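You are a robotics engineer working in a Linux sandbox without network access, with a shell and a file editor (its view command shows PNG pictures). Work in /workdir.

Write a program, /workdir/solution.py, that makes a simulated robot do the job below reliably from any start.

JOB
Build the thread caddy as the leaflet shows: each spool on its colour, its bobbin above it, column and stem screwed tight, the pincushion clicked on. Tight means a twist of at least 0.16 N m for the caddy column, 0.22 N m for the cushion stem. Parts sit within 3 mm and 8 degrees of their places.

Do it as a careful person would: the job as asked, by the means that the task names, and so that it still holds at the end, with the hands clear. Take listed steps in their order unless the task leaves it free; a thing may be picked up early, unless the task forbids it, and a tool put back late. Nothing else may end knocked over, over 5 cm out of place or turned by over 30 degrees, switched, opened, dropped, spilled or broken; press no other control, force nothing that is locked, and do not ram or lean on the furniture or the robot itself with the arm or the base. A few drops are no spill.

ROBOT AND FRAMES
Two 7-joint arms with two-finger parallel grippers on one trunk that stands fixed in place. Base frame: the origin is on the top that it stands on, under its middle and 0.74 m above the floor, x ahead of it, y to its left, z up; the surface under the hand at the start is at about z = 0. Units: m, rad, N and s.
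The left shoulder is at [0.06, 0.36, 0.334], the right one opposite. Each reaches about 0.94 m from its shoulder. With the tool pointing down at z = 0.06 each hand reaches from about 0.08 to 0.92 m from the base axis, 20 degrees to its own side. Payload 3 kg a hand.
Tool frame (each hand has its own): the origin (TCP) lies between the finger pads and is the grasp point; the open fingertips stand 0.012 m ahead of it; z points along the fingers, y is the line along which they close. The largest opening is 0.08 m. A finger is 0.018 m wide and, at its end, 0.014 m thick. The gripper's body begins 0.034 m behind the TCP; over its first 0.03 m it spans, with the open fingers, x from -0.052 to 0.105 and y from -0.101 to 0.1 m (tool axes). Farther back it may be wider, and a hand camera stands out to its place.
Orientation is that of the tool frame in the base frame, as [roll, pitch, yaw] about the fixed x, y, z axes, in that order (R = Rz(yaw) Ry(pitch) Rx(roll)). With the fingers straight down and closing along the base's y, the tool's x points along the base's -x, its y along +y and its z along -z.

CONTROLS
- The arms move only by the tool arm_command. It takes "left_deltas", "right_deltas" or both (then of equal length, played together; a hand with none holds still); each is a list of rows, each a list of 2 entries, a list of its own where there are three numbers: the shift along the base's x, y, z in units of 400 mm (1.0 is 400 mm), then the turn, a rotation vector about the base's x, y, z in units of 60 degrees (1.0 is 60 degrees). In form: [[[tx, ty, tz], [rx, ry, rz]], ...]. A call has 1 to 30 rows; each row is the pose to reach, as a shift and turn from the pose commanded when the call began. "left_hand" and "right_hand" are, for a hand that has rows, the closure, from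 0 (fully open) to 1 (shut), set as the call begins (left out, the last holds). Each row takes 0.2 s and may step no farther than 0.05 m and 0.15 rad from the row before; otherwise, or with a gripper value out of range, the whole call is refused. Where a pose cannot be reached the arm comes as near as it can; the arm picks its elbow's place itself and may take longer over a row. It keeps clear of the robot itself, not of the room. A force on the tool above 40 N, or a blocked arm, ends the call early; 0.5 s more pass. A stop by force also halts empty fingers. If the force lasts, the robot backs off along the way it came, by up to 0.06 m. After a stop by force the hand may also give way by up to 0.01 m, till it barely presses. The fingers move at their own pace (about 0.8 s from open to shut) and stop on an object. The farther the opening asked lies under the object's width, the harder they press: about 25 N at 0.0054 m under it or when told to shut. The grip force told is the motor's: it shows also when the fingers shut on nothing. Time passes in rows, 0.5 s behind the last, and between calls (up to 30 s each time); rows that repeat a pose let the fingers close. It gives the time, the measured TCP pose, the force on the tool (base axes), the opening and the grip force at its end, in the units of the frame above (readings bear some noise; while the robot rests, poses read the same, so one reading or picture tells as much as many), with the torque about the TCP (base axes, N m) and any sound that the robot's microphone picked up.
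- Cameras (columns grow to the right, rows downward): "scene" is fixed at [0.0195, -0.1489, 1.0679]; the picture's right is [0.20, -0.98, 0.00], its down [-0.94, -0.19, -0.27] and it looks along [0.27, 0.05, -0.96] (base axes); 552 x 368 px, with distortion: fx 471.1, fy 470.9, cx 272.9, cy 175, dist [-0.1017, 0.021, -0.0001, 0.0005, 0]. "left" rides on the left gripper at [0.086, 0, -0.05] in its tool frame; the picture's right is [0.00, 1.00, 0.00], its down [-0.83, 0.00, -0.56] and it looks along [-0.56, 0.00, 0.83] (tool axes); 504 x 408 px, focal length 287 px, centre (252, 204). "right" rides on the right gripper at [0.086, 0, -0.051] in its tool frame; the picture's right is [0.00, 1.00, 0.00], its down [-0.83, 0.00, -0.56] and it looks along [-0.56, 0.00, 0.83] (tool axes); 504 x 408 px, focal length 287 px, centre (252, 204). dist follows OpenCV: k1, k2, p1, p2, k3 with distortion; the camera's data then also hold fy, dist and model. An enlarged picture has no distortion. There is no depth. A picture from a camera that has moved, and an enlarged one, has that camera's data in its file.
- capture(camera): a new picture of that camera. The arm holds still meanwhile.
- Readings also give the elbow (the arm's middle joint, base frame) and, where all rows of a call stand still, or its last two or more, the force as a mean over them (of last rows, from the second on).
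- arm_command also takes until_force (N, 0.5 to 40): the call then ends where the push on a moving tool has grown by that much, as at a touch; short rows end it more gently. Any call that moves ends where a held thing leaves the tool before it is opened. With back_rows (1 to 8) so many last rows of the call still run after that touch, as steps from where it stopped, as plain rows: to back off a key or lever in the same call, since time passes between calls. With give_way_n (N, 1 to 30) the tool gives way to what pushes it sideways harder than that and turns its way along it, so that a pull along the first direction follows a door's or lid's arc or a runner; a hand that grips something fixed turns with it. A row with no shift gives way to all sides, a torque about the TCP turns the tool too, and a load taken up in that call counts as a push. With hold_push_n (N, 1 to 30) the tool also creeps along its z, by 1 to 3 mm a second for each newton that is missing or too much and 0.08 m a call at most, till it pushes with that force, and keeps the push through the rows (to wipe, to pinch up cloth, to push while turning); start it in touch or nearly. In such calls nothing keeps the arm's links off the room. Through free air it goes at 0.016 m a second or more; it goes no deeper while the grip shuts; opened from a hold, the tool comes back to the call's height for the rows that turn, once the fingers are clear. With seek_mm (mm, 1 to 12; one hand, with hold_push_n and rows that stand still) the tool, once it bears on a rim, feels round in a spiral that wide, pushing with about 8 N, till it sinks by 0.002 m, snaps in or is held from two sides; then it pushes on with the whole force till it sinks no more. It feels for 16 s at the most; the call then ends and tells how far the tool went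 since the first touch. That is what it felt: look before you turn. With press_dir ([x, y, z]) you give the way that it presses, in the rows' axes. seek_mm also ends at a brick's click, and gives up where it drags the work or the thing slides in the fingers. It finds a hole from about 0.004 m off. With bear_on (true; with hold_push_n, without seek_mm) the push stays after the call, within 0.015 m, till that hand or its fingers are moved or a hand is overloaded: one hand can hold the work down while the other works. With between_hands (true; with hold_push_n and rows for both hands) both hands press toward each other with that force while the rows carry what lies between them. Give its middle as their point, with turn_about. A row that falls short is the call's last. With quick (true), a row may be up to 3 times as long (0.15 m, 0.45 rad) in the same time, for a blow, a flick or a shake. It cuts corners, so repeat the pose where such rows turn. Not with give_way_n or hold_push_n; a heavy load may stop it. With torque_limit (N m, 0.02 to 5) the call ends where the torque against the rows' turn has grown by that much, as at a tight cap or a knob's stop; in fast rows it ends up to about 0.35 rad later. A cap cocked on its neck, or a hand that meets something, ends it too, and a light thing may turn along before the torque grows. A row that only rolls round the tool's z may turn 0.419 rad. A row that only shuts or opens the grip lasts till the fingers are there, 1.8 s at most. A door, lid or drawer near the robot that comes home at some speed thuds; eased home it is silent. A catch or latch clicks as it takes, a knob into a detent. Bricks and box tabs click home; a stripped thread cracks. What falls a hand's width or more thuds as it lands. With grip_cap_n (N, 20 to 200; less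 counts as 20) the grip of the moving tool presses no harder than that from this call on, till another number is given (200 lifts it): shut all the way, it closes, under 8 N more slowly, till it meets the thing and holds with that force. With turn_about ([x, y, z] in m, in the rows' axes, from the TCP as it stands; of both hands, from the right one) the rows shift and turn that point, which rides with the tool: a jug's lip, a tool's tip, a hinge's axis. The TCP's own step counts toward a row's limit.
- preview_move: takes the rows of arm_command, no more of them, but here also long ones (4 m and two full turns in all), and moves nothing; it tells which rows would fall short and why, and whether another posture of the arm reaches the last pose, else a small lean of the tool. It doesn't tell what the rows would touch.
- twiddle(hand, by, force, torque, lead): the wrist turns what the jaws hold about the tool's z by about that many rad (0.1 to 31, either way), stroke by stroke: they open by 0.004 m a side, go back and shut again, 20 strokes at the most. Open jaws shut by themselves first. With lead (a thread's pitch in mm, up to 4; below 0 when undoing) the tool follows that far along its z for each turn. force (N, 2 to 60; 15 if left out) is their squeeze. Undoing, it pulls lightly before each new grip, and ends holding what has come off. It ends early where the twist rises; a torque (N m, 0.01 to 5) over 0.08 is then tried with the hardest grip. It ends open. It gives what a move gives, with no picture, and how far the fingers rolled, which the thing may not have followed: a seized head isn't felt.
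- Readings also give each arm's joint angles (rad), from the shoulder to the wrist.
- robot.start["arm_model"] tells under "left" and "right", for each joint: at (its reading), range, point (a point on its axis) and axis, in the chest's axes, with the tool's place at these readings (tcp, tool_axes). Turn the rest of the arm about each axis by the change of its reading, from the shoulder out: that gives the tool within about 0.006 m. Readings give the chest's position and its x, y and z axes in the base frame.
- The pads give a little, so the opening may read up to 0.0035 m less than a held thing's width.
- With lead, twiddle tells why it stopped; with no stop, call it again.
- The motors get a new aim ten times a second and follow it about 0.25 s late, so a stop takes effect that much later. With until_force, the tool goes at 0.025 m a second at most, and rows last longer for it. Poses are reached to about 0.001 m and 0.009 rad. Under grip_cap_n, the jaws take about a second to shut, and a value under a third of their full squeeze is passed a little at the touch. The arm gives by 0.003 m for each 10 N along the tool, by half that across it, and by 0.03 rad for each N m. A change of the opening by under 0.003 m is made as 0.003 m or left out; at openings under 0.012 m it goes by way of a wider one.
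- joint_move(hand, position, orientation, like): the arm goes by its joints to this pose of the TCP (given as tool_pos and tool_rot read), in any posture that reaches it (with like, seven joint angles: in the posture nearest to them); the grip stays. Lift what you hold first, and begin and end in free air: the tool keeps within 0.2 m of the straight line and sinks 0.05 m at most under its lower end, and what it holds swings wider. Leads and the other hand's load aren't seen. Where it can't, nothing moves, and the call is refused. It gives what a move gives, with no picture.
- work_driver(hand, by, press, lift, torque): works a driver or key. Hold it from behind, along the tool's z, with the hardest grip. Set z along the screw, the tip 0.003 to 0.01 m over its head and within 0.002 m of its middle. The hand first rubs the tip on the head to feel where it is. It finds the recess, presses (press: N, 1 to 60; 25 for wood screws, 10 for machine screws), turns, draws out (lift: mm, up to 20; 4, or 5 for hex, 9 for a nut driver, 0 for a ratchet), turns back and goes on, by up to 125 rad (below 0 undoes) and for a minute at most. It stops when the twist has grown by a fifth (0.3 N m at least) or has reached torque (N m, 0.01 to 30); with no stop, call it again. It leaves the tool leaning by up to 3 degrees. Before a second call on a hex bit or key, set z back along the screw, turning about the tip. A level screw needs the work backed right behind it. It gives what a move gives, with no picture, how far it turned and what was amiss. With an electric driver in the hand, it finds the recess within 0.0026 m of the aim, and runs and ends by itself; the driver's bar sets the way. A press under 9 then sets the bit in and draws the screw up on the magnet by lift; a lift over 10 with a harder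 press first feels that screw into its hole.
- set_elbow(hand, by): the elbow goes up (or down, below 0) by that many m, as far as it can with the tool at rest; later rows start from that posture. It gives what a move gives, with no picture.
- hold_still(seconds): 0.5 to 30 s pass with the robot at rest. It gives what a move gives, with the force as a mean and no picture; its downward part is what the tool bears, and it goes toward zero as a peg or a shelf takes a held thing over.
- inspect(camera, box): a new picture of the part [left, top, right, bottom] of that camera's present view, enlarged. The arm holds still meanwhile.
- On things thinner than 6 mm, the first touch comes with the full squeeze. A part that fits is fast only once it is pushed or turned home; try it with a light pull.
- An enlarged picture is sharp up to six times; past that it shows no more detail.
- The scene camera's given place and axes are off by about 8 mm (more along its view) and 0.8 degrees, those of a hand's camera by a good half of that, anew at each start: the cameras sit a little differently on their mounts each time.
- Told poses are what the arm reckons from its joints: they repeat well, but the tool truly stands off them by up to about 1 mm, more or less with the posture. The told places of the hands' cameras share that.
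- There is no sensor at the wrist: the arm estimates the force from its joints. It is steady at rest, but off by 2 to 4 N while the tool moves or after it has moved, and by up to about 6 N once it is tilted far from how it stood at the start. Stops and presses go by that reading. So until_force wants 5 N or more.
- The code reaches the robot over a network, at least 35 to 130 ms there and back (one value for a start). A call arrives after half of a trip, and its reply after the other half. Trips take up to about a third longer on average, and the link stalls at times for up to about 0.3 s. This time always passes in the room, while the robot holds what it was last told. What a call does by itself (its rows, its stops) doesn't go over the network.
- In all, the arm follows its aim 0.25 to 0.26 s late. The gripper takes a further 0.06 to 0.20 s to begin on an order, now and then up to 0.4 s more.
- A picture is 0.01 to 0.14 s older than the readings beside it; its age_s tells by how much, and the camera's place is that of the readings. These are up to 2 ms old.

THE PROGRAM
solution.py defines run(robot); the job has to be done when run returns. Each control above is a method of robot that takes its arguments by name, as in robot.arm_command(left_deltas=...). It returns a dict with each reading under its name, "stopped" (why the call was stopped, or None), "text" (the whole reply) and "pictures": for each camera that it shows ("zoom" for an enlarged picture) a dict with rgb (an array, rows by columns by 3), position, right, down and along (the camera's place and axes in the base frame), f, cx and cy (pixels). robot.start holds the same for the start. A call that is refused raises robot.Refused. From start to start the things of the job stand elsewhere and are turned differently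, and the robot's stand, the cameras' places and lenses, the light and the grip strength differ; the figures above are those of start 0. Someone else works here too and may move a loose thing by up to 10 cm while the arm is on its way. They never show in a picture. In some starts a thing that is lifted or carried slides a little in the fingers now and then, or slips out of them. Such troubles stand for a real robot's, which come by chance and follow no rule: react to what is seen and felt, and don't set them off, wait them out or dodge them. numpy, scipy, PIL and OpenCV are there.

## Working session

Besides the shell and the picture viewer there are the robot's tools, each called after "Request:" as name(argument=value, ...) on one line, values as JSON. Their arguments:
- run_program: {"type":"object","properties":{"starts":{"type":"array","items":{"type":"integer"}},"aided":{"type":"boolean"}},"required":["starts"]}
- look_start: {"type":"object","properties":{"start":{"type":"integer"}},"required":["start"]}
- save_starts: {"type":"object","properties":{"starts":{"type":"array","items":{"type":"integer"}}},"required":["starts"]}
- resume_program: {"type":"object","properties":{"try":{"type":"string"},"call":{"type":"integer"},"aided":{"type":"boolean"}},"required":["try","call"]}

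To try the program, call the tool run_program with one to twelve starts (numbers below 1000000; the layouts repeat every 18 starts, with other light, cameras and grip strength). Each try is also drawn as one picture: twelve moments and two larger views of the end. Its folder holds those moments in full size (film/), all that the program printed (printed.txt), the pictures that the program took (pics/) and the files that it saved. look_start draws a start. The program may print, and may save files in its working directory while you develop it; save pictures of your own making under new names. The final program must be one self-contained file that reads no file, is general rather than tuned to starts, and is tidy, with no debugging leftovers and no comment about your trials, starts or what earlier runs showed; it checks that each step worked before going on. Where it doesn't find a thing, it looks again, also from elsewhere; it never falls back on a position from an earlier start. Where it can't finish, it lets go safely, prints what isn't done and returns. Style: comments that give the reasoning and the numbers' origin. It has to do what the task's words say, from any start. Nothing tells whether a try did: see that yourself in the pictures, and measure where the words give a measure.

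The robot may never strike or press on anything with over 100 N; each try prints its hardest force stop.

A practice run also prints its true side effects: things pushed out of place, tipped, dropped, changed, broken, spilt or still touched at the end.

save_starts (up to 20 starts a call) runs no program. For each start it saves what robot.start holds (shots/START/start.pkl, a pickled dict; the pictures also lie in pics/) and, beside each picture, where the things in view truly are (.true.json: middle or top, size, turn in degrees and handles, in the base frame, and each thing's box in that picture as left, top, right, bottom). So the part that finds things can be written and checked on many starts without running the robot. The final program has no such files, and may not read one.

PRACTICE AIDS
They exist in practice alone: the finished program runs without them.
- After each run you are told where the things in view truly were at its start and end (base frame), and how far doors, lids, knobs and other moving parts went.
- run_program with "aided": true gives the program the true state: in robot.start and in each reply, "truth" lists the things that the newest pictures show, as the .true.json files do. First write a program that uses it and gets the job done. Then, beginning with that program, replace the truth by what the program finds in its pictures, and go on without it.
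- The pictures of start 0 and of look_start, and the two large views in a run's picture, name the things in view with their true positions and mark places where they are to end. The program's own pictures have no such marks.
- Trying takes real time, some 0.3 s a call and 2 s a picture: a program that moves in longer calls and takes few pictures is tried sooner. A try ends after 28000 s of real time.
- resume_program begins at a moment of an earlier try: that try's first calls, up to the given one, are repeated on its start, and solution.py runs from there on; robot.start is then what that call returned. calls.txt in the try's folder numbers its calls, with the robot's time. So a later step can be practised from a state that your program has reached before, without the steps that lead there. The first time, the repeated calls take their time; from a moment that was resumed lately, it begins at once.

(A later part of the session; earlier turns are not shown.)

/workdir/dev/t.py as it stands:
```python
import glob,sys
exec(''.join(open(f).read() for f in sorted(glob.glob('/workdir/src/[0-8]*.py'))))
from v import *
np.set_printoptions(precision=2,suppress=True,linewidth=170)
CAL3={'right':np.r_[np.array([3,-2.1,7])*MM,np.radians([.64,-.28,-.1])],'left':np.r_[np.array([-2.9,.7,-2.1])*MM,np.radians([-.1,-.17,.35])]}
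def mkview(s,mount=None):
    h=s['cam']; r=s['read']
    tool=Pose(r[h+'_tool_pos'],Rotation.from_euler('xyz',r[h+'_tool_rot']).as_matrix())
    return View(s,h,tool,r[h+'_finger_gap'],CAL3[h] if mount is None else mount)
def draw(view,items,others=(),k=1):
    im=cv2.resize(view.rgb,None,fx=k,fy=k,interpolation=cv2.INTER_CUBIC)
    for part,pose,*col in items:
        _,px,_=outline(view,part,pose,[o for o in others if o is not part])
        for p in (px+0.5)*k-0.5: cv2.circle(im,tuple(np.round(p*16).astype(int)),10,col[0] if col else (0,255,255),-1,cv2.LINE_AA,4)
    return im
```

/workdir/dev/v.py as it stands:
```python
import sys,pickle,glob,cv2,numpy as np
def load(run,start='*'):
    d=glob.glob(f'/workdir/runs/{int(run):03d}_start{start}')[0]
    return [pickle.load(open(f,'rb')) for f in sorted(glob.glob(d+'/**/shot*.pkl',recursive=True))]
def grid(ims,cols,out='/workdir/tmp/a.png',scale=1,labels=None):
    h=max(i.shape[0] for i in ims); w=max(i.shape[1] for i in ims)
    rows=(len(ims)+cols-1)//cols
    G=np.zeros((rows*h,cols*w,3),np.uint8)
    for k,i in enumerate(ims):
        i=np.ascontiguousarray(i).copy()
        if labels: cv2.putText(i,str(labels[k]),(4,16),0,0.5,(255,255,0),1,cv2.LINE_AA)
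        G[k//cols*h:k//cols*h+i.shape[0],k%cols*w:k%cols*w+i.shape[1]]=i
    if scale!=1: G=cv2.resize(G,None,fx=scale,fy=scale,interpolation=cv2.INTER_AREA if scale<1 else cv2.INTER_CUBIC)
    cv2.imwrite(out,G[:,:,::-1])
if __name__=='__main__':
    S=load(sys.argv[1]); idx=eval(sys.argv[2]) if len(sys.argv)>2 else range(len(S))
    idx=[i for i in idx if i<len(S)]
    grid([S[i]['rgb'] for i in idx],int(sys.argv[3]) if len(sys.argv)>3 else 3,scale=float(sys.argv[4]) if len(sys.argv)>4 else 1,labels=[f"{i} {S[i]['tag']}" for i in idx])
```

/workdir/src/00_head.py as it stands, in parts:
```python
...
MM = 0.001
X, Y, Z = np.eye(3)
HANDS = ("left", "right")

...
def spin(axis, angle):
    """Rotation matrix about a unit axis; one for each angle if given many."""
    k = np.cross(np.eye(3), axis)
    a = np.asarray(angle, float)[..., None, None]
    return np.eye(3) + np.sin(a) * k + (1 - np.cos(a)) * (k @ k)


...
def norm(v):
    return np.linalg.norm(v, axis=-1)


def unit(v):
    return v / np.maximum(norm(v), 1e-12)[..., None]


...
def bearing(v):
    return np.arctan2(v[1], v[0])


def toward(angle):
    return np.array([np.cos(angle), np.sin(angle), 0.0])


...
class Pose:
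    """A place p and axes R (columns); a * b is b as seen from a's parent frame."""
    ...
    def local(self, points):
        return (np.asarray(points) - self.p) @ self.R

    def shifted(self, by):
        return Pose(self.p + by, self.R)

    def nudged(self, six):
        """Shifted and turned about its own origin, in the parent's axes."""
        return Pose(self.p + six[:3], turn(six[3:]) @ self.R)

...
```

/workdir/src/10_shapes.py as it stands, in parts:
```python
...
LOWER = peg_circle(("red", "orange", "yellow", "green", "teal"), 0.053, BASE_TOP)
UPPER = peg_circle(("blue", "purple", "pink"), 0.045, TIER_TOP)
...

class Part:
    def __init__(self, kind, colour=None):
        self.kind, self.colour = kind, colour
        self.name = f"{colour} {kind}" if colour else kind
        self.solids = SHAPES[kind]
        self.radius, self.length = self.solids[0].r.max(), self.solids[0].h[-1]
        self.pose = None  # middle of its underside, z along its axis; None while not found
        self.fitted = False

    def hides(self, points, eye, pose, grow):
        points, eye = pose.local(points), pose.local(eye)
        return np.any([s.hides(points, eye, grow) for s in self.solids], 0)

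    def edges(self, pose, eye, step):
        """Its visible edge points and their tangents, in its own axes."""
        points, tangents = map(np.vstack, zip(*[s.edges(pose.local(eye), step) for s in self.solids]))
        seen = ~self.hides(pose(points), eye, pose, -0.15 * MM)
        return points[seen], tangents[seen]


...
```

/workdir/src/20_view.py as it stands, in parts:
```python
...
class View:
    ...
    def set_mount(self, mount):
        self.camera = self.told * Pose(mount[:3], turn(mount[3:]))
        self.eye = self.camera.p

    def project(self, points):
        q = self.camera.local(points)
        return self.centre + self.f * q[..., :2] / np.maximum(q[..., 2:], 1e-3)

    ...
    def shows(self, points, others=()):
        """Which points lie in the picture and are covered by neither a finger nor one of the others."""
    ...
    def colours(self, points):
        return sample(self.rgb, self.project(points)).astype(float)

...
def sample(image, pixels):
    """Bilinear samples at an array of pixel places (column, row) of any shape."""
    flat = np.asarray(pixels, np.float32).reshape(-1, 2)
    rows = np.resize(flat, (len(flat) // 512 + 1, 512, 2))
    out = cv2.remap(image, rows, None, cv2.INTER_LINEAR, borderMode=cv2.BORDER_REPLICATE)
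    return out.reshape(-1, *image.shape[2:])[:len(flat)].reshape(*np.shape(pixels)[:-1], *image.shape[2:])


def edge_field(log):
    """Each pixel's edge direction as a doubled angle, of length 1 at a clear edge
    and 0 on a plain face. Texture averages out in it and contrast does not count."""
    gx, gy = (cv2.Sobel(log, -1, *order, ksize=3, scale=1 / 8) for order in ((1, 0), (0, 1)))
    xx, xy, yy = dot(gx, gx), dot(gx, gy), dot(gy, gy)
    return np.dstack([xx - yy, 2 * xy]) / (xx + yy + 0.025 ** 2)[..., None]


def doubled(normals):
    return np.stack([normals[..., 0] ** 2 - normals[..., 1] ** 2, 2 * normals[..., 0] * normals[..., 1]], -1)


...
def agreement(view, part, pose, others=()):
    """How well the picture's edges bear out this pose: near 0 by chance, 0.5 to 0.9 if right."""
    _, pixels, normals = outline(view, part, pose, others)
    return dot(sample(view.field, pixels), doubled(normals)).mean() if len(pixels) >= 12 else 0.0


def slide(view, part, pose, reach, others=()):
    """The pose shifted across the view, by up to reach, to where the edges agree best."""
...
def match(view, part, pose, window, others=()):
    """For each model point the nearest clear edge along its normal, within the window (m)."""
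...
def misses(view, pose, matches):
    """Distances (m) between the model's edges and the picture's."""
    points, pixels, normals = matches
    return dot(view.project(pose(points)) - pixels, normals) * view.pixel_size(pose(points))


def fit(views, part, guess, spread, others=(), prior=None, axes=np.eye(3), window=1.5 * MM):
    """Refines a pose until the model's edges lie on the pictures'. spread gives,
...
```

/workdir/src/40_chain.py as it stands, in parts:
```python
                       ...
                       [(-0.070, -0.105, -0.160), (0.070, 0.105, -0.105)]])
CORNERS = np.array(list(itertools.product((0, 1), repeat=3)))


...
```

```bash
cd /workdir; cat > src/30_find.py <<'E'
# ---------------------------------------------------------------- finding things

def search(view, part, rests, count):
    """Hints (score, pose) where the part may rest in one of these attitudes. The
    picture is laid flat on the level of the part's top outline, where that outline
    has the same shape everywhere, and is correlated with it."""
    level = rests[0].p[2] + (part.face if rests[0].lean < 0.1 else 0.0)
    height = view.eye[2] - level
    size = max(0.5 * MM, 0.9 * height / view.f, part.radius / 45)
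    corners = view.on_level(CORNERS[:4, 1:] * view.size, level)[:, :2]
    low = np.maximum(corners.min(0), view.eye[:2] - 1.4 * height)
    shape = ((np.minimum(corners.max(0), view.eye[:2] + 1.4 * height) - low) / size).astype(int)
    if shape.min() < 8:
        return []
    lens = np.array([[view.f, 0, view.centre[0]], [0, view.f, view.centre[1]], [0, 0, 1]])
    warp = lens @ view.camera.R.T @ np.c_[size * X, size * Y, np.r_[low, level] - view.eye]
    smooth = cv2.GaussianBlur(view.log, (0, 0), max(0.1, 0.5 * size * view.f / height - 0.4))
    flat = cv2.warpPerspective(smooth, warp, tuple(shape), flags=cv2.INTER_LINEAR | cv2.WARP_INVERSE_MAP,
                               borderValue=(np.nan,) * 3)
    field, scores = np.nan_to_num(edge_field(flat)), []
    for rest in rests:
        points, tangents = part.edges(rest, 10 * Z, size / 2)
        on_level = np.abs(rest(points)[:, 2] - level) < 3.5 * MM
        points, tangents = rest(points[on_level])[:, :2], unit((tangents[on_level] @ rest.R.T)[:, :2])
        n = int(np.abs(points).max() / size) + 2
        cell = np.round(points / size).astype(int) + n
        stencil = np.zeros((2 * n + 1, 2 * n + 1, 2), np.float32)
        np.add.at(stencil, (cell[:, 1], cell[:, 0]), -doubled(tangents) / len(points))
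        scores.append(cv2.matchTemplate(np.pad(field, ((n, n), (n, n), (0, 0))), stencil, cv2.TM_CCORR))
    best, which = np.max(scores, 0), np.argmax(scores, 0)
    apart = np.ones((int(part.radius / size) | 1,) * 2)
    peaks = np.argwhere((best == cv2.dilate(best, apart)) & (best > 0.2))
    peaks = peaks[np.argsort(-best[tuple(peaks.T)])[:count]]
    return [(best[i, j], rests[which[i, j]].shifted(np.r_[low + size * np.array([j, i]), 0])) for i, j in peaks]


def support(views, part, pose, others):
    """The agreement of the better half of the views that show enough of the part."""
    scores = np.array([agreement(v, part, pose, others) for v in views])
    scores = np.sort(scores[scores != 0])[::-1]
    return scores[:len(scores) // 2 + 1].mean() if len(scores) else 0.0


def find(views, part, rests, others, count=1):
    """The best borne-out poses (support, pose) of things of this shape, clear of the others."""
    clusters = []
    for score, pose in sorted((h for v in views for h in search(v, part, rests, 2 * count + 4)), key=lambda h: -h[0]):
        if not any(o.covers(pose(part.middle)) for o in others):
            near = [c for c in clusters if norm(c[1].p - pose.p) < part.radius / 2]
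            if near:
                near[0][0] += score
            else:
                clusters.append([score, pose])
    found = []
    for _, pose in sorted(clusters, key=lambda c: -c[0])[:count + 5]:
        showing = [v for v in views if v.shows(pose(part.middle)[None])[0]]
        near = [o for o in others if norm(o.pose.p - pose.p) < 0.2]
        pose = fit(showing, part, pose, [4 * MM, 4 * MM, 2 * MM, 0, 0, 0.15], near, window=3 * MM)
        found.append((support(showing, part, pose, near), pose))
    found.sort(key=lambda f: -f[0])
    distinct = [f for i, f in enumerate(found) if all(norm(f[1].p - g[1].p) > part.radius for g in found[:i])]
    return distinct[:count]


def upright(yaws=(0,), z=0.002):
    return [Pose(z * Z, spin(Z, yaw)) for yaw in yaws]


def tint(views, points, others=()):
    """The median colour at points on a surface, scaled so that brightness drops out."""
    rgb = np.vstack([v.colours(points[v.shows(points, others)]).reshape(-1, 3) for v in views])
    return np.median(rgb / (rgb.max(1, keepdims=True) + 1), 0) if len(rgb) else np.full(3, np.nan)


def circle(radius, height, n=16):
    a = np.linspace(0, 2 * np.pi, n, endpoint=False)
    return np.c_[radius * np.cos(a), radius * np.sin(a), np.full(n, height)]


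def by_dots(views, pose, pegs):
    """A base or tier fits its outline at several turns; the dots' colours tell the right one."""
    tints = [tint(views, pose(at + circle(8 * MM, 0))) for at in pegs.values()]
    misfit = [np.nansum(norm(np.roll(tints, -k, 0) - [TINTS[c] for c in pegs])) for k in range(len(pegs))]
    return pose * Pose(0 * Z, spin(Z, 2 * np.pi * np.argmin(misfit) / len(pegs)))


def calibrate(views, base):
    """The error of a hand camera's mount, from its pictures of the base: the shift
    and turn for which they all show the base in one place. Also gives that place."""
    sightings = []
    for view in views:
        pose = slide(view, base, base.pose, 0.02)
        pose = fit([view], base, pose, [0.01, 0.01, 0.01, 0.02, 0.02, 0.05], window=3 * MM)
        if agreement(view, base, pose) > 0.5:
            sightings.append((view, match(view, base, pose, 0.5 * MM)))

    def errors(x):
        # Each view counts alike, to 0.2 mm; the task gives the mounts' errors as 5 mm and 0.5 degrees.
        pose = base.pose.nudged(np.r_[x[6:9], 0, 0, x[9]])
        for view, _ in sightings:
            view.set_mount(x[:6])
        seen = [misses(view, pose, m) * np.sqrt(6 / len(m[0])) / (0.2 * MM) for view, m in sightings]
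        return np.concatenate([*seen, x[:3] / (5 * MM), x[3:6] / 0.009, [pose.p[2] / (0.5 * MM)]])

    x = least_squares(errors, np.zeros(10), x_scale=1e-3).x
    for view in views:
        view.set_mount(x[:6])
    return x[:6], base.pose.nudged(np.r_[x[6:9], 0, 0, x[9]]), len(sightings)


E
python3 - <<'E'
s=open('/workdir/src/10_shapes.py').read()
s=s.replace('''        self.pose = None  # middle''','''        self.face = FACES[kind] * MM
        self.middle = self.length / 2 * Z
        self.pose = None  # middle''')
s=s.replace('''    def edges(self, pose, eye, step):
        """Its visible''','''    def covers(self, point):
        """Whether the point lies over or under it."""
        ends = self.pose(np.outer(np.linspace(0, self.length, 9), Z))
        return norm((ends - point)[:, :2]).min() < self.radius

    def edges(self, pose, eye, step):
        """Its visible''')
s=s.replace('''

class Part:''','''# The height (mm) of the outline by which each is known from above.
FACES = {"spool": 50, "bobbin": 12, "column": 88, "stem": 78, "cushion": 16, "tier": 9, "base": 21}
# Red, green and blue as the hand cameras see each colour, the strongest scaled to 1.
TINTS = {"red": (1, .3, .3), "orange": (1, .55, .3), "yellow": (1, .87, .3), "green": (.6, 1, .55),
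         "teal": (.35, 1, .97), "blue": (.35, .55, 1), "purple": (.72, .45, 1), "pink": (1, .55, .7)}


class Part:''')
open('/workdir/src/10_shapes.py','w').write(s)
s=open('/workdir/src/40_chain.py').read()
s=s.replace('CORNERS = np.array(list(itertools.product((0, 1), repeat=3)))\n','')
open('/workdir/src/40_chain.py','w').write(s)
s=open('/workdir/src/00_head.py').read()
s=s.replace('HANDS = (','CORNERS = np.array(list(itertools.product((0, 1), repeat=3)))\nHANDS = (')
open('/workdir/src/00_head.py','w').write(s)
s=open('/workdir/src/20_view.py').read()
s=s.replace('''    flat = np.asarray(pixels, np.float32).reshape(-1, 2)
    rows = np.resize(flat, (len(flat) // 512 + 1, 512, 2))
''','''    flat = np.asarray(pixels, np.float32).reshape(-1, 2)
    rows = np.pad(flat, ((0, 64 - len(flat) % 64), (0, 0))).reshape(-1, 64, 2)
''')
open('/workdir/src/20_view.py','w').write(s)
E
cd dev; cat > s5.py <<'E'
from t import *
import time,json,pickle
RUNS={0:9,7:9,**{s:10 for s in (1,2,4,6,8,10,11,14,16,17)}}
def truth(st,S):
    T={}
    for f in glob.glob(f'/workdir/shots/{st}/pics/*.true.json'):
        for t in json.load(open(f))['things']: T[(t['name'],tuple(t['centre']))]=t
    for s in S:
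        for t in s['truth'] or []: T[(t['name'],tuple(t['centre']))]=t
    return list(T.values())
def prep(st,tags=('full',)):
    S=load(RUNS[st],st); V=[mkview(s,np.zeros(6)) for s in S if s['tag'] in tags]
    full=[v for v in V if v.f<300]
    B=Part('base')
    sc,pose,v=max(((s,p,v) for v in full[1::4] for s,p in search(v,B,upright(np.radians(np.arange(0,72,6)),0),1)),key=lambda h:h[0])
    B.pose=by_dots([v],fit([v],B,pose,[.004,.004,0,0,0,.1]),LOWER)
    out={}
    for h in HANDS:
        out[h]=calibrate([v for v in V if v.hand==h],B)
    B.pose=out['left'][1]
    return S,V,B,out
if __name__=='__main__':
  for st in map(int,sys.argv[1:]):
    for tags in (('full',),('quad',)):
        if tags==('quad',): tags=('full','quad')
        t=time.time(); S,V,B,out=prep(st,tags)
        for h in HANDS: m,p,n=out[h]; print(st,tags[-1],h,m[:3]*1000,np.degrees(m[3:]),p.p*1000,round(np.degrees(bearing(p.R[:,0])),2),n,round(time.time()-t,1))
E
python3 s5.py 0 14 10 6
```

```text
0 full left [ 0.31  2.36 -1.44] [ 0.49  0.34 -0.54] [ 259.03 -126.57   -0.02] 5.3 2 1.3
0 full right [-0.5   0.1   7.69] [-0.16  0.24  0.41] [ 259.   -125.72    0.09] 4.88 4 1.3
0 quad left [-3.13  0.37  2.23] [0.33 0.49 0.44] [ 257.11 -123.01    0.03] 4.33 6 2.7
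0 quad right [ 0.12 -0.95  7.97] [-0.19  0.15  0.55] [ 259.27 -125.22   -0.17] 4.7 12 2.7
14 full left [ 3.59  1.87 -0.89] [ 0.09 -0.03 -0.27] [318.33  68.03  -0.02] -3.84 4 1.3
14 full right [-1.32 -1.74  8.07] [0.21 0.21 0.11] [318.02  68.02   0.12] -3.76 4 1.3
14 quad left [ 3.08  1.03 -0.29] [-0.02  0.02 -0.32] [318.46  68.15  -0.01] -3.86 16 3.3
14 quad right [-1.81 -2.53  8.05] [0.1  0.26 0.12] [317.9   68.07   0.21] -3.75 14 3.3
10 full left [-3.23  1.69 -3.87] [ 0.52 -0.26 -0.07] [280.25 213.93  -0.06] -2.48 4 1.2
10 full right [11.16 10.8  -0.82] [ 0.19 -1.59 -0.57] [279.48 214.22  -0.05] -1.8 3 1.2
10 quad left [-2.84  1.7  -3.41] [ 0.55 -0.29 -0.03] [280.33 213.9   -0.1 ] -2.58 12 2.9
10 quad right [ 8.11 -3.2   5.51] [-1.28 -0.96  0.04] [281.87 212.1   -0.08] -1.86 11 2.9
6 full left [ 0.52 -3.73 -3.5 ] [-0.33 -0.49  0.23] [249.61 130.45  -0.02] -0.54 4 1.2
6 full right [-4.26  4.38  3.66] [ 0.2  -0.47 -0.54] [249.25 130.02   0.02] -0.53 3 1.2
6 quad left [ 0.31 -4.06 -3.55] [-0.36 -0.46  0.22] [249.46 130.41  -0.02] -0.58 12 2.9
6 quad right [-9.7   9.66 -1.23] [ 0.68  0.23 -0.25] [249.44 131.28   0.1 ] -0.87 11 2.9
```

```bash
cd /workdir; python3 - <<'E'
s=open('/workdir/src/30_find.py').read()
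a=s.index('    sightings = []'); b=s.index('    def errors(x):')
s=s[:a]+'''    sightings = []
    for view in views:
        for score, pose in search(view, base, [Pose(0 * Z, base.pose.R)], 1):
            if score > 0.45 and norm(pose.p - base.pose.p) < 0.04:
                pose = fit([view], base, pose, [0.01, 0.01, 0.01, 0.02, 0.02, 0.05], window=3 * MM)
                if agreement(view, base, pose) > 0.55:
                    sightings.append((view, match(view, base, pose, 0.5 * MM)))

'''+s[b:]
s=s.replace("x = least_squares(errors, np.zeros(10), x_scale=1e-3).x","x = least_squares(errors, np.zeros(10), x_scale=1e-3).x")
open('/workdir/src/30_find.py','w').write(s)
E
cd dev; python3 s5.py 0 14 10 6 1 2 4 7 8 11 16 17
```

```text
0 full left [ 0.57  1.46 -1.39] [ 0.38  0.27 -0.38] [ 258.25 -126.32   -0.02] 5.07 2 1.5
0 full right [-0.78 -0.23  7.96] [-0.2   0.29  0.41] [ 258.98 -125.86    0.1 ] 4.89 4 1.5
0 quad left [ 0.84  0.64 -1.28] [ 0.29  0.25 -0.53] [ 258.67 -126.45   -0.01] 5.23 4 2.8
0 quad right [-0.63 -0.16  7.98] [-0.19  0.27  0.4 ] [ 258.95 -125.83    0.1 ] 4.9 8 2.8
14 full left [ 2.16  2.7  -0.21] [ 0.19  0.16 -0.29] [318.4   67.85  -0.01] -3.71 3 1.5
14 full right [-1.61 -1.55  8.18] [0.22 0.23 0.14] [317.94  68.13   0.1 ] -3.81 3 1.5
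14 quad left [ 2.65  2.01 -0.18] [ 0.11  0.08 -0.31] [318.43  67.95  -0.01] -3.77 7 2.9
14 quad right [-1.68 -1.39  8.16] [0.25 0.24 0.15] [317.97  68.1    0.11] -3.85 7 2.9
10 full left [-3.32  1.58 -3.81] [ 0.51 -0.25 -0.06] [280.18 213.9   -0.06] -2.48 4 1.5
10 full right [1.07 7.19 3.55] [-0.02 -0.41  0.64] [281.87 215.12   0.01] -3.21 2 1.5
10 quad left [-3.15  1.88 -3.64] [ 0.55 -0.25 -0.08] [280.17 213.79  -0.02] -2.49 8 2.8
10 quad right [0.61 6.56 3.7 ] [-0.07 -0.37  0.78] [282.09 215.28   0.02] -3.36 4 2.8
6 full left [ 1.1  -5.15 -3.26] [-0.51 -0.56  0.25] [249.43 130.71  -0.01] -0.51 4 1.6
6 full right [-4.12  4.27  3.7 ] [ 0.19 -0.49 -0.54] [249.29 130.     0.03] -0.53 3 1.6
6 quad left [ 1.13 -5.66 -3.27] [-0.57 -0.57  0.26] [249.31 130.69  -0.01] -0.58 8 2.9
6 quad right [-3.79  4.12  4.12] [ 0.19 -0.52 -0.5 ] [249.48 130.02   0.02] -0.59 6 2.9
1 full left [ 0.82  2.86 -9.05] [-0.36 -0.38 -0.03] [308.37 105.28  -0.06] -4.37 4 1.5
1 full right [-1.27  0.76  5.  ] [-0.53 -0.4  -0.37] [308.33 105.83   0.04] -4.2 3 1.5
1 quad left [ 1.07  2.36 -9.01] [-0.42 -0.4  -0.06] [308.37 105.02  -0.01] -4.37 10 3.1
1 quad right [-1.06  1.26  5.08] [-0.46 -0.41 -0.33] [308.46 105.76   0.04] -4.24 7 3.1
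2 full left [ 1.64 -3.26 -9.57] [-0.31  0.55  0.31] [312.95  19.86  -0.08] 3.85 2 1.5
2 full right [-0.06  5.   -3.2 ] [ 0.08 -0.59 -0.14] [313.03  20.21  -0.02] 4.63 4 1.5
2 quad left [ 4.36 -4.84 -7.64] [-0.47  0.21 -0.04] [313.17  20.1   -0.06] 4.64 4 2.8
2 quad right [-0.62  5.18 -3.27] [ 0.13 -0.54 -0.1 ] [313.23  20.    -0.02] 4.71 10 2.8
4 full left [ 0.71 -0.59  3.88] [-0.22  0.32 -0.12] [252.47 251.48   0.04] 6.31 4 1.5
4 full right [4.43 0.2  3.45] [0.07 0.33 0.58] [254.29 252.79   0.03] 5.75 2 1.5
4 quad left [ 0.94 -0.73  4.13] [-0.23  0.29 -0.14] [252.55 251.54   0.04] 6.29 8 2.7
4 quad right [3.85 0.53 3.86] [0.1  0.4  0.56] [254.25 252.76   0.04] 5.77 4 2.7
7 full left [-2.14  1.91  5.3 ] [ 0.51  0.02 -0.14] [240.17 254.99   0.02] 5.96 4 1.5
7 full right [-2.41 -5.37  0.47] [-0.24 -0.01  0.47] [243.62 257.27   0.02] 4.88 2 1.5
7 quad left [-2.04  2.18  5.31] [ 0.53  0.02 -0.09] [240.34 255.15   0.01] 5.89 8 2.7
7 quad right [-2.75 -5.57  0.54] [-0.28  0.06  0.35] [243.12 256.94   0.02] 4.98 4 2.7
8 full left [-3.84 -0.95  0.71] [-0.45  0.31  0.08] [273.42  88.83   0.02] -1.37 3 1.5
8 full right [-0.99  2.05  3.83] [ 0.56  0.3  -0.  ] [272.87  89.86   0.03] -1.54 3 1.5
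8 quad left [-3.47 -0.57  1.24] [-0.35  0.26  0.16] [273.23  89.16   0.01] -1.45 6 2.8
8 quad right [-0.52  1.7   3.96] [ 0.54  0.26 -0.02] [272.88  89.8    0.03] -1.55 6 2.8
11 full left [-2.99 -4.45  4.28] [-0.21 -0.08  0.07] [271.56 143.39   0.09] 1.23 4 1.5
11 full right [4.55 1.66 6.82] [ 0.12 -0.68  0.12] [272.04 143.35   0.06] 1.5 2 1.5
11 quad left [-2.4  -3.53  3.98] [-0.1  -0.11  0.05] [271.56 143.1    0.1 ] 1.55 8 2.8
11 quad right [3.96 1.68 7.24] [ 0.16 -0.61  0.26] [272.14 143.54   0.07] 1.37 3 2.8
16 full left [ 2.25  2.41 -4.92] [0.5  0.22 0.05] [317.67 197.74  -0.06] -2.84 4 1.5
16 full right [ 4.65 -2.49 -7.6 ] [-0.07 -0.63  0.32] [319.43 198.3   -0.07] -3.69 2 1.5
16 quad left [ 2.52  1.81 -4.62] [0.43 0.19 0.02] [317.64 197.6   -0.05] -2.84 10 2.9
16 quad right [ 4.92 -3.76 -7.39] [-0.23 -0.65  0.32] [319.38 198.2   -0.06] -3.68 3 2.9
17 full left [-2.88  3.73  4.36] [ 0.51  0.51 -0.37] [313.1   13.41   0.03] 7.53 2 1.5
17 full right [-0.83 -4.48  2.97] [ 0.09 -0.08 -0.25] [313.28  15.19   0.04] 6.79 4 1.5
17 quad left [-3.12  3.56  4.68] [ 0.49  0.54 -0.4 ] [313.25  13.51   0.03] 7.59 4 3.0
17 quad right [-0.9  -4.59  3.1 ] [ 0.08 -0.07 -0.25] [313.29  15.21   0.04] 6.8 11 3.0
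```

```bash
cd /workdir/dev; cat > s6.py <<'E'
from s5 import *
def part_tint(views,part,pose,others):
    if part.kind=='spool':
        out=[]
        for v in views:
            d=pose.local(v.eye); a=bearing(d)+np.linspace(-.8,.8,5)
            pts=np.array([0.0142*toward(x)+h*Z for x in a for h in (.012,.02,.028,.036)])
            if norm(d[:2])/abs(d[2])>0.2: out.append(tint([v],pose(pts),others))
        return np.nanmedian(out,0) if out else np.full(3,np.nan)
    return tint(views,pose(circle(6.7*MM,.012)),others)
def detect(V,B):
    known=[B]; res=[]
    for kind,n in (('tier',1),('stem',1),('column',1),('cushion',1),('spool',8),('bobbin',8)):
        P=Part(kind); rests=upright(np.radians(np.arange(0,120,8))) if kind=='tier' else upright()
        f=find(V,P,rests,known,n+1)
        for k,(s,p) in enumerate(f):
            Q=Part(kind); Q.pose=by_dots(V,p,UPPER) if kind=='tier' else p; Q.s=s; Q.extra=k>=n
            res.append(Q)
            if k<n: known.append(Q)
    for Q in known:
        if Q.kind in('spool','bobbin'): Q.tint=part_tint(V,Q,Q.pose,[o for o in known if o is not Q])
    return known,res
if __name__=='__main__':
  for st in map(int,sys.argv[1:]):
    S,V,B,out=prep(st); T=truth(st,S); t=time.time()
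    known,res=detect(V,B)
    line=f'{st} {time.time()-t:.0f}s '
    for Q in res:
        d=[norm(np.array(x['centre'][:2])-Q.pose.p[:2]) for x in T if Q.kind in x['name']]
        e=min(d+[1]); line+=f"{'|' if Q.extra else ''}{Q.kind[:2]} {Q.s:.2f}"+(f"/{e*1000:.1f}" if e<.02 else '/?')+f"/z{Q.pose.p[2]*1000:.0f} "*(not Q.extra)+' '
    print(line)
    pickle.dump([(Q.kind,Q.pose.p,Q.pose.R,getattr(Q,'tint',None)) for Q in known],open(f'/workdir/tmp/det{st}.pkl','wb'))
E
(python3 s6.py 0 14 10 6 1 2 >../tmp/o1 &  python3 s6.py 4 7 8 11 16 17 > ../tmp/o2; wait); cat ../tmp/o1 ../tmp/o2
```

```text
0 13s ti 0.84/1.5/z4  |ti 0.19/? st 0.76/?/z4  |st 0.21/? co 0.65/?/z4  |co 0.29/? cu 0.98/?/z5  |cu 0.48/? sp 0.84/1.0/z4  sp 0.83/1.2/z4  sp 0.82/1.2/z4  sp 0.80/1.6/z4  sp 0.79/1.3/z4  sp 0.79/0.6/z4  sp 0.70/1.0/z4  sp 0.63/1.9/z2  |sp 0.28/? bo 0.83/1.6/z5  bo 0.83/0.9/z4  bo 0.83/2.4/z6  bo 0.80/1.3/z4  bo 0.80/1.0/z3  bo 0.78/0.8/z3  bo 0.74/1.3/z1  bo 0.67/0.9/z3  |bo 0.26/? 
14 12s ti 0.79/0.3/z2  |ti 0.19/? st 0.74/0.8/z4  |st 0.19/? co 0.71/1.0/z3  |co 0.21/? cu 0.98/0.9/z4  |cu 0.59/? sp 0.81/0.7/z4  sp 0.81/0.8/z4  sp 0.81/0.5/z4  sp 0.79/0.4/z4  sp 0.78/0.8/z5  sp 0.77/0.7/z4  sp 0.77/0.1/z4  sp 0.74/0.9/z4  |sp 0.22/? bo 0.85/0.9/z4  bo 0.83/0.7/z2  bo 0.82/0.7/z3  bo 0.81/1.4/z4  bo 0.81/1.2/z3  bo 0.79/1.5/z3  bo 0.78/0.6/z4  bo 0.72/0.3/z1  |bo 0.36/? 
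10 12s ti 0.71/1.5/z3  |ti 0.19/? st 0.74/?/z4  |st 0.29/? co 0.65/1.7/z3  |co 0.36/? cu 0.98/?/z4  |cu 0.48/? sp 0.88/1.3/z2  sp 0.75/1.5/z3  sp 0.74/1.9/z3  sp 0.73/1.7/z4  sp 0.73/1.1/z3  sp 0.73/2.2/z1  sp 0.71/1.4/z3  sp 0.69/2.1/z3  |sp 0.27/? bo 0.84/3.6/z1  bo 0.79/1.1/z3  bo 0.77/2.3/z3  bo 0.77/1.3/z4  bo 0.72/2.1/z3  bo 0.70/3.5/z0  bo 0.65/3.2/z2  bo 0.59/4.0/z-0  |bo 0.28/? 
6 13s ti 0.81/0.9/z3  |ti 0.21/? st 0.70/?/z4  |st 0.41/? co 0.69/?/z3  |co 0.28/? cu 0.97/?/z4  |cu 0.55/? sp 0.82/0.9/z4  sp 0.80/1.4/z4  sp 0.78/0.6/z4  sp 0.77/0.8/z4  sp 0.77/0.9/z4  sp 0.75/0.6/z3  sp 0.74/0.7/z4  sp 0.69/1.1/z4  |sp 0.28/? bo 0.84/1.0/z4  bo 0.83/0.8/z5  bo 0.82/1.2/z2  bo 0.80/0.9/z4  bo 0.79/1.5/z3  bo 0.78/0.9/z3  bo 0.77/0.6/z3  bo 0.62/1.5/z4  |bo 0.41/? 
1 12s ti 0.82/1.2/z3  |ti 0.18/? st 0.77/?/z3  |st 0.22/? co 0.68/?/z3  |co 0.20/? cu 0.97/?/z3  |cu 0.55/? sp 0.80/1.9/z4  sp 0.79/1.9/z3  sp 0.79/1.9/z4  sp 0.78/0.8/z3  sp 0.77/0.8/z3  sp 0.75/0.5/z3  sp 0.75/0.5/z4  sp 0.75/1.0/z4  |sp 0.28/? bo 0.85/1.3/z3  bo 0.83/0.9/z3  bo 0.83/0.9/z3  bo 0.83/2.0/z4  bo 0.81/1.2/z2  bo 0.78/0.9/z0  bo 0.78/0.9/z4  bo 0.71/?/z5  |bo 0.41/? 
2 13s ti 0.69/2.3/z2  |ti 0.22/? st 0.71/?/z3  |st 0.18/? co 0.66/?/z3  |co 0.16/? cu 0.98/?/z3  |cu 0.53/? sp 0.79/0.3/z3  sp 0.78/1.8/z3  sp 0.77/1.1/z3  sp 0.77/1.8/z3  sp 0.76/1.5/z3  sp 0.76/1.0/z3  sp 0.75/1.5/z3  sp 0.73/1.0/z4  |sp 0.27/? bo 0.86/0.7/z3  bo 0.84/0.9/z2  bo 0.84/0.5/z2  bo 0.83/1.7/z3  bo 0.81/1.3/z3  bo 0.81/0.7/z3  bo 0.80/1.3/z3  bo 0.68/?/z4  |bo 0.37/? 
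4 13s ti 0.79/1.2/z4  |ti 0.16/? st 0.79/0.9/z4  |st 0.35/? co 0.67/0.3/z5  |co 0.37/? cu 0.98/?/z4  |cu 0.49/? sp 0.81/0.5/z4  sp 0.79/1.3/z4  sp 0.79/1.0/z4  sp 0.78/0.1/z4  sp 0.78/1.3/z2  sp 0.72/0.1/z3  sp 0.70/0.4/z3  sp 0.67/0.5/z2  |sp 0.28/? bo 0.84/0.8/z4  bo 0.80/0.8/z2  bo 0.79/0.5/z4  bo 0.79/1.4/z3  bo 0.72/2.4/z2  bo 0.69/2.4/z2  bo 0.69/?/z4  bo 0.46/3.9/z-0  |bo 0.26/14.2 
7 12s ti 0.74/1.9/z2  |ti 0.20/? st 0.72/?/z3  |st 0.31/? co 0.61/1.2/z3  |co 0.22/? cu 0.98/?/z3  |cu 0.53/? sp 0.78/2.5/z3  sp 0.76/2.3/z2  sp 0.75/0.6/z3  sp 0.75/1.7/z3  sp 0.74/0.3/z5  sp 0.72/1.6/z3  sp 0.70/1.4/z3  sp 0.68/1.7/z2  |sp 0.34/? bo 0.79/0.9/z4  bo 0.77/3.3/z1  bo 0.76/1.7/z2  bo 0.71/2.9/z3  bo 0.71/3.3/z2  bo 0.66/?/z3  bo 0.65/3.8/z3  bo 0.52/2.5/z2  |bo 0.21/11.4 
8 12s ti 0.79/0.1/z3  |ti 0.16/? st 0.70/?/z4  |st 0.26/? co 0.64/?/z3  |co 0.34/? cu 0.98/?/z4  |cu 0.53/? sp 0.81/0.6/z3  sp 0.77/0.4/z4  sp 0.76/0.5/z6  sp 0.75/0.4/z4  sp 0.74/0.4/z3  sp 0.72/0.3/z5  sp 0.71/0.3/z3  sp 0.69/0.8/z3  |sp 0.20/? bo 0.83/0.2/z3  bo 0.82/0.9/z4  bo 0.82/0.4/z4  bo 0.79/1.2/z5  bo 0.79/1.0/z4  bo 0.79/1.2/z3  bo 0.77/1.3/z4  bo 0.63/0.8/z3  |bo 0.36/? 
11 12s ti 0.79/0.8/z3  |ti 0.22/? st 0.74/?/z4  |st 0.20/? co 0.69/?/z3  |co 0.25/? cu 0.97/?/z5  |cu 0.49/? sp 0.81/0.9/z4  sp 0.80/1.7/z3  sp 0.79/0.7/z3  sp 0.77/0.6/z3  sp 0.77/1.1/z3  sp 0.76/0.3/z3  sp 0.76/0.9/z2  sp 0.74/0.2/z4  |sp 0.24/? bo 0.83/0.6/z4  bo 0.82/0.4/z4  bo 0.81/1.1/z4  bo 0.80/1.7/z6  bo 0.77/1.9/z1  bo 0.75/2.7/z2  bo 0.71/1.8/z5  bo 0.69/0.5/z3  |bo 0.41/? 
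16 13s ti 0.68/0.9/z2  |ti 0.19/? st 0.75/?/z3  |st 0.19/? co 0.67/?/z5  |co 0.31/? cu 0.98/?/z6  |cu 0.64/? sp 0.84/1.7/z3  sp 0.78/0.8/z4  sp 0.75/1.1/z3  sp 0.75/0.7/z3  sp 0.72/0.8/z5  sp 0.72/0.9/z3  sp 0.70/0.5/z3  sp 0.60/3.8/z1  |sp 0.29/? bo 0.86/0.4/z4  bo 0.83/0.7/z4  bo 0.81/1.0/z4  bo 0.78/0.4/z4  bo 0.78/1.7/z3  bo 0.76/1.7/z3  bo 0.73/3.4/z2  bo 0.49/7.0/z1  |bo 0.43/? 
17 12s ti 0.83/1.3/z3  |ti 0.20/? st 0.69/?/z4  |st 0.17/? co 0.63/?/z3  |co 0.15/? cu 0.97/?/z3  |cu 0.50/? sp 0.77/1.1/z4  sp 0.75/1.4/z3  sp 0.74/2.2/z4  sp 0.72/4.0/z2  sp 0.70/1.0/z4  sp 0.67/2.2/z2  sp 0.65/0.9/z2  sp 0.64/4.1/z2  |sp 0.26/? bo 0.86/0.8/z2  bo 0.85/0.5/z-0  bo 0.84/0.8/z2  bo 0.80/0.3/z2  bo 0.73/4.2/z0  bo 0.69/2.4/z0  bo 0.64/3.5/z0  bo 0.49/?/z1  |bo 0.48/? 
```

```bash
cd /workdir/dev; cat > s7.py <<'E'
from s5 import *
def ortho(V,z=0.0,res=2*MM):
    x=np.arange(0.85,-0.1,-res); y=np.arange(0.8,-0.8,-res)
    P=np.dstack([*np.meshgrid(x,y,indexing='ij'),np.full((len(x),len(y)),z)]).reshape(-1,3)
    best=np.full(len(P),9.0); out=np.zeros((len(P),3),np.uint8)
    for v in V:
        ok=v.shows(P); d=norm((P-v.eye)[:,:2]); k=ok&(d<best); best[k]=d[k]; out[k]=v.colours(P[k])
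    im=out.reshape(len(x),len(y),3).copy()
    for g in np.arange(0,0.81,.1): im[int((0.85-g)/res),::4]=(0,0,255)
    for g in np.arange(-.7,0.71,.1): im[::4,int((0.8-g)/res)]=(0,0,255)
    return im
if __name__=='__main__':
    L=list(map(int,sys.argv[1:]))
    grid([ortho(prep(st)[1],res=2.4*MM) for st in L],3,labels=L)
E
python3 s7.py 0 1 2 4 6 7 8 10 11 14 16 17
```

```text
(no output)
```

View /workdir/tmp/a.png

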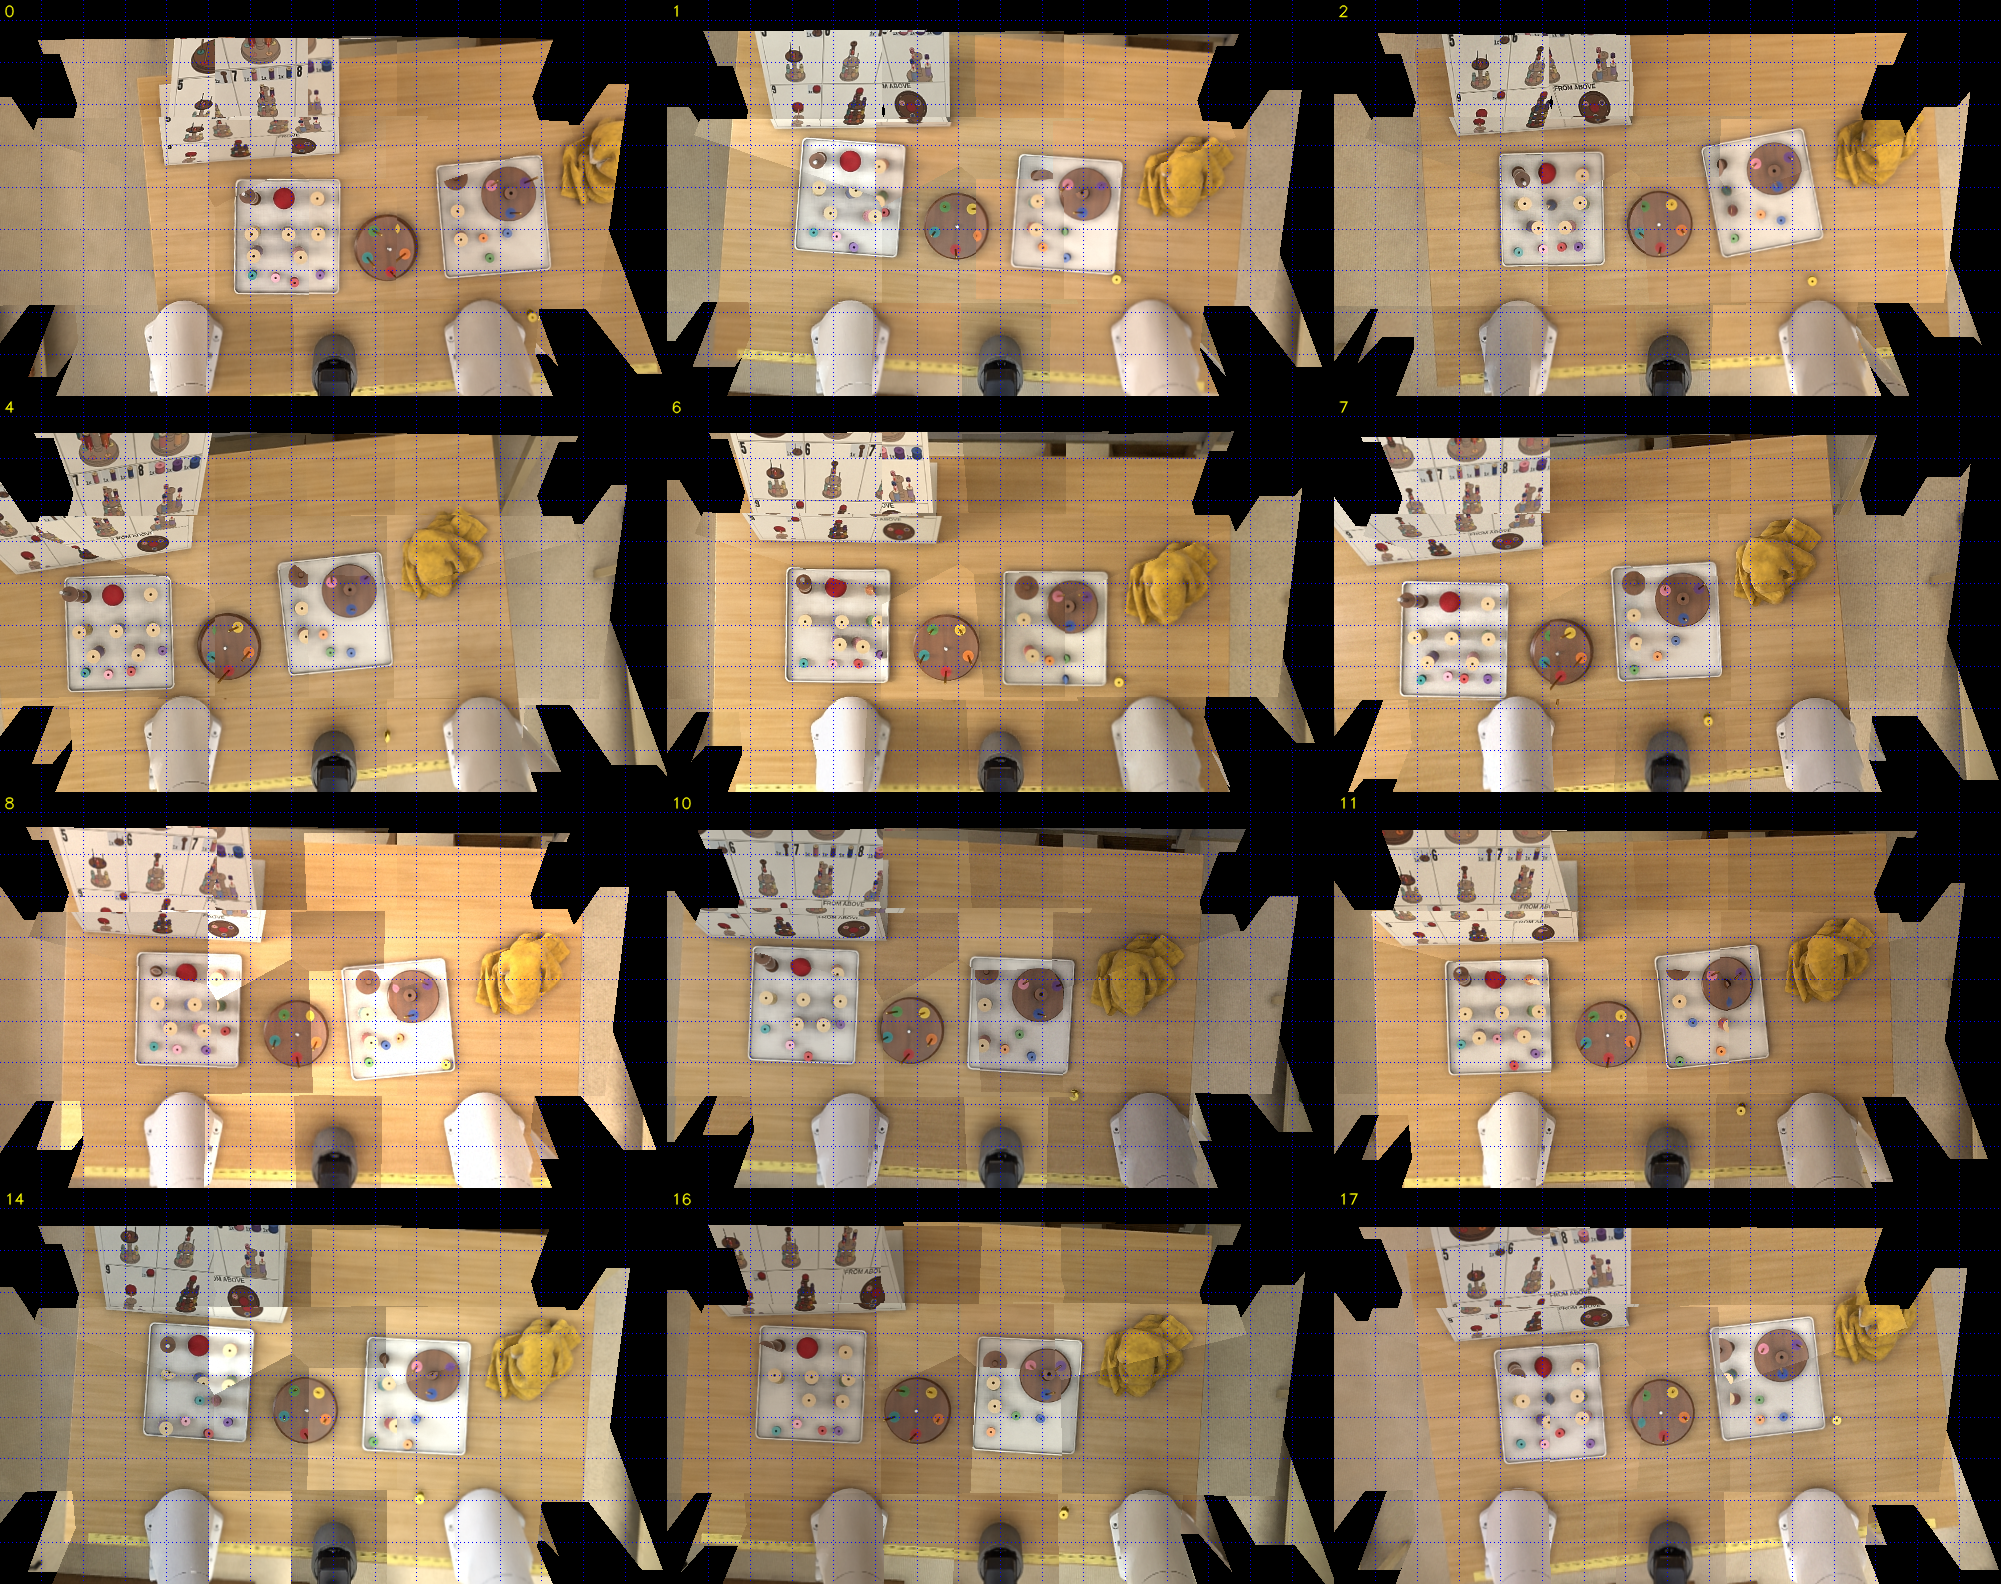

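```bash
cd /workdir/dev; cat > s8.py <<'E'
from s5 import *
from s7 import ortho
# cloth height by plane sweep
S,V,B,out=prep(6)
R=[v for v in V if v.hand=='right']
x=np.arange(.25,.55,.002); y=np.arange(-.6,-.25,.002)
zs=np.arange(0,.16,.005); C=[]
for z in zs:
    P=np.dstack([*np.meshgrid(x,y,indexing='ij'),np.full((len(x),len(y)),z)])
    I=[sample(v.log,v.project(P)).mean(-1) for v in (R[0],R[3])]
    I=[i-cv2.GaussianBlur(i,(0,0),5) for i in I]
    g=lambda a:cv2.GaussianBlur(a,(0,0),5)
    C.append(g(I[0]*I[1])/np.sqrt(g(I[0]**2)*g(I[1]**2)+1e-9))
H=zs[np.argmax(C,0)]; print((H[::10,::12]*1000).astype(int))
S7,S5=load(7),load(5)
grid([cv2.resize(S7[i]['rgb'],None,fx=2,fy=2,interpolation=cv2.INTER_CUBIC) for i in (1,3,7,5)],2)
E
python3 s8.py
```

```text
[[ 70  25   0   0   0   0   0   0   0   0 155   0   0   5  20]
 [125  30   0   0   5   0   5   5 105 105   0   0   0   5  20]
 [130 130   0   0   0   0  20 110 110  10  10  10   5   5  15]
 [ 70   0   0   0   0   5  10  30 140  20  15  15   0   5  10]
 [155 155   0   0   0  15  25 135  45  40  35  15   5   5  15]
 [155 155   0   0   0  15  50  60  65  60  40  25  10   5  10]
 [ 25  75   0   0   5   5  60  80  80  90  55  30  15  10  10]
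 [155   0   0   5  15  35  65  85  90 100 100  30  20  10  10]
 [140   0   0   5  15  30  50  85 100 110 105  25  20  10  15]
 [140   0   0   5  10  30  60  70  80 100  75  30  15  10  15]
 [155   0   0   5  15  30  50  60 110  90  65  65  15  10   5]
 [140  40   0   0  15  25  30  25 110  30  65  65   5   0   0]
 [ 10   0   0   5  10  25  25  25  25  25  50   0   0   0   0]
 [ 60  10   0   0   5  15  25  20  20  20   5   0   0   0   0]
 [145 150   0   0   0   0   0   0   0   0   0   0   5   5   0]
 [145  90   0   0   0   0   0   0   0   0  95 100  95  90  90]]
```

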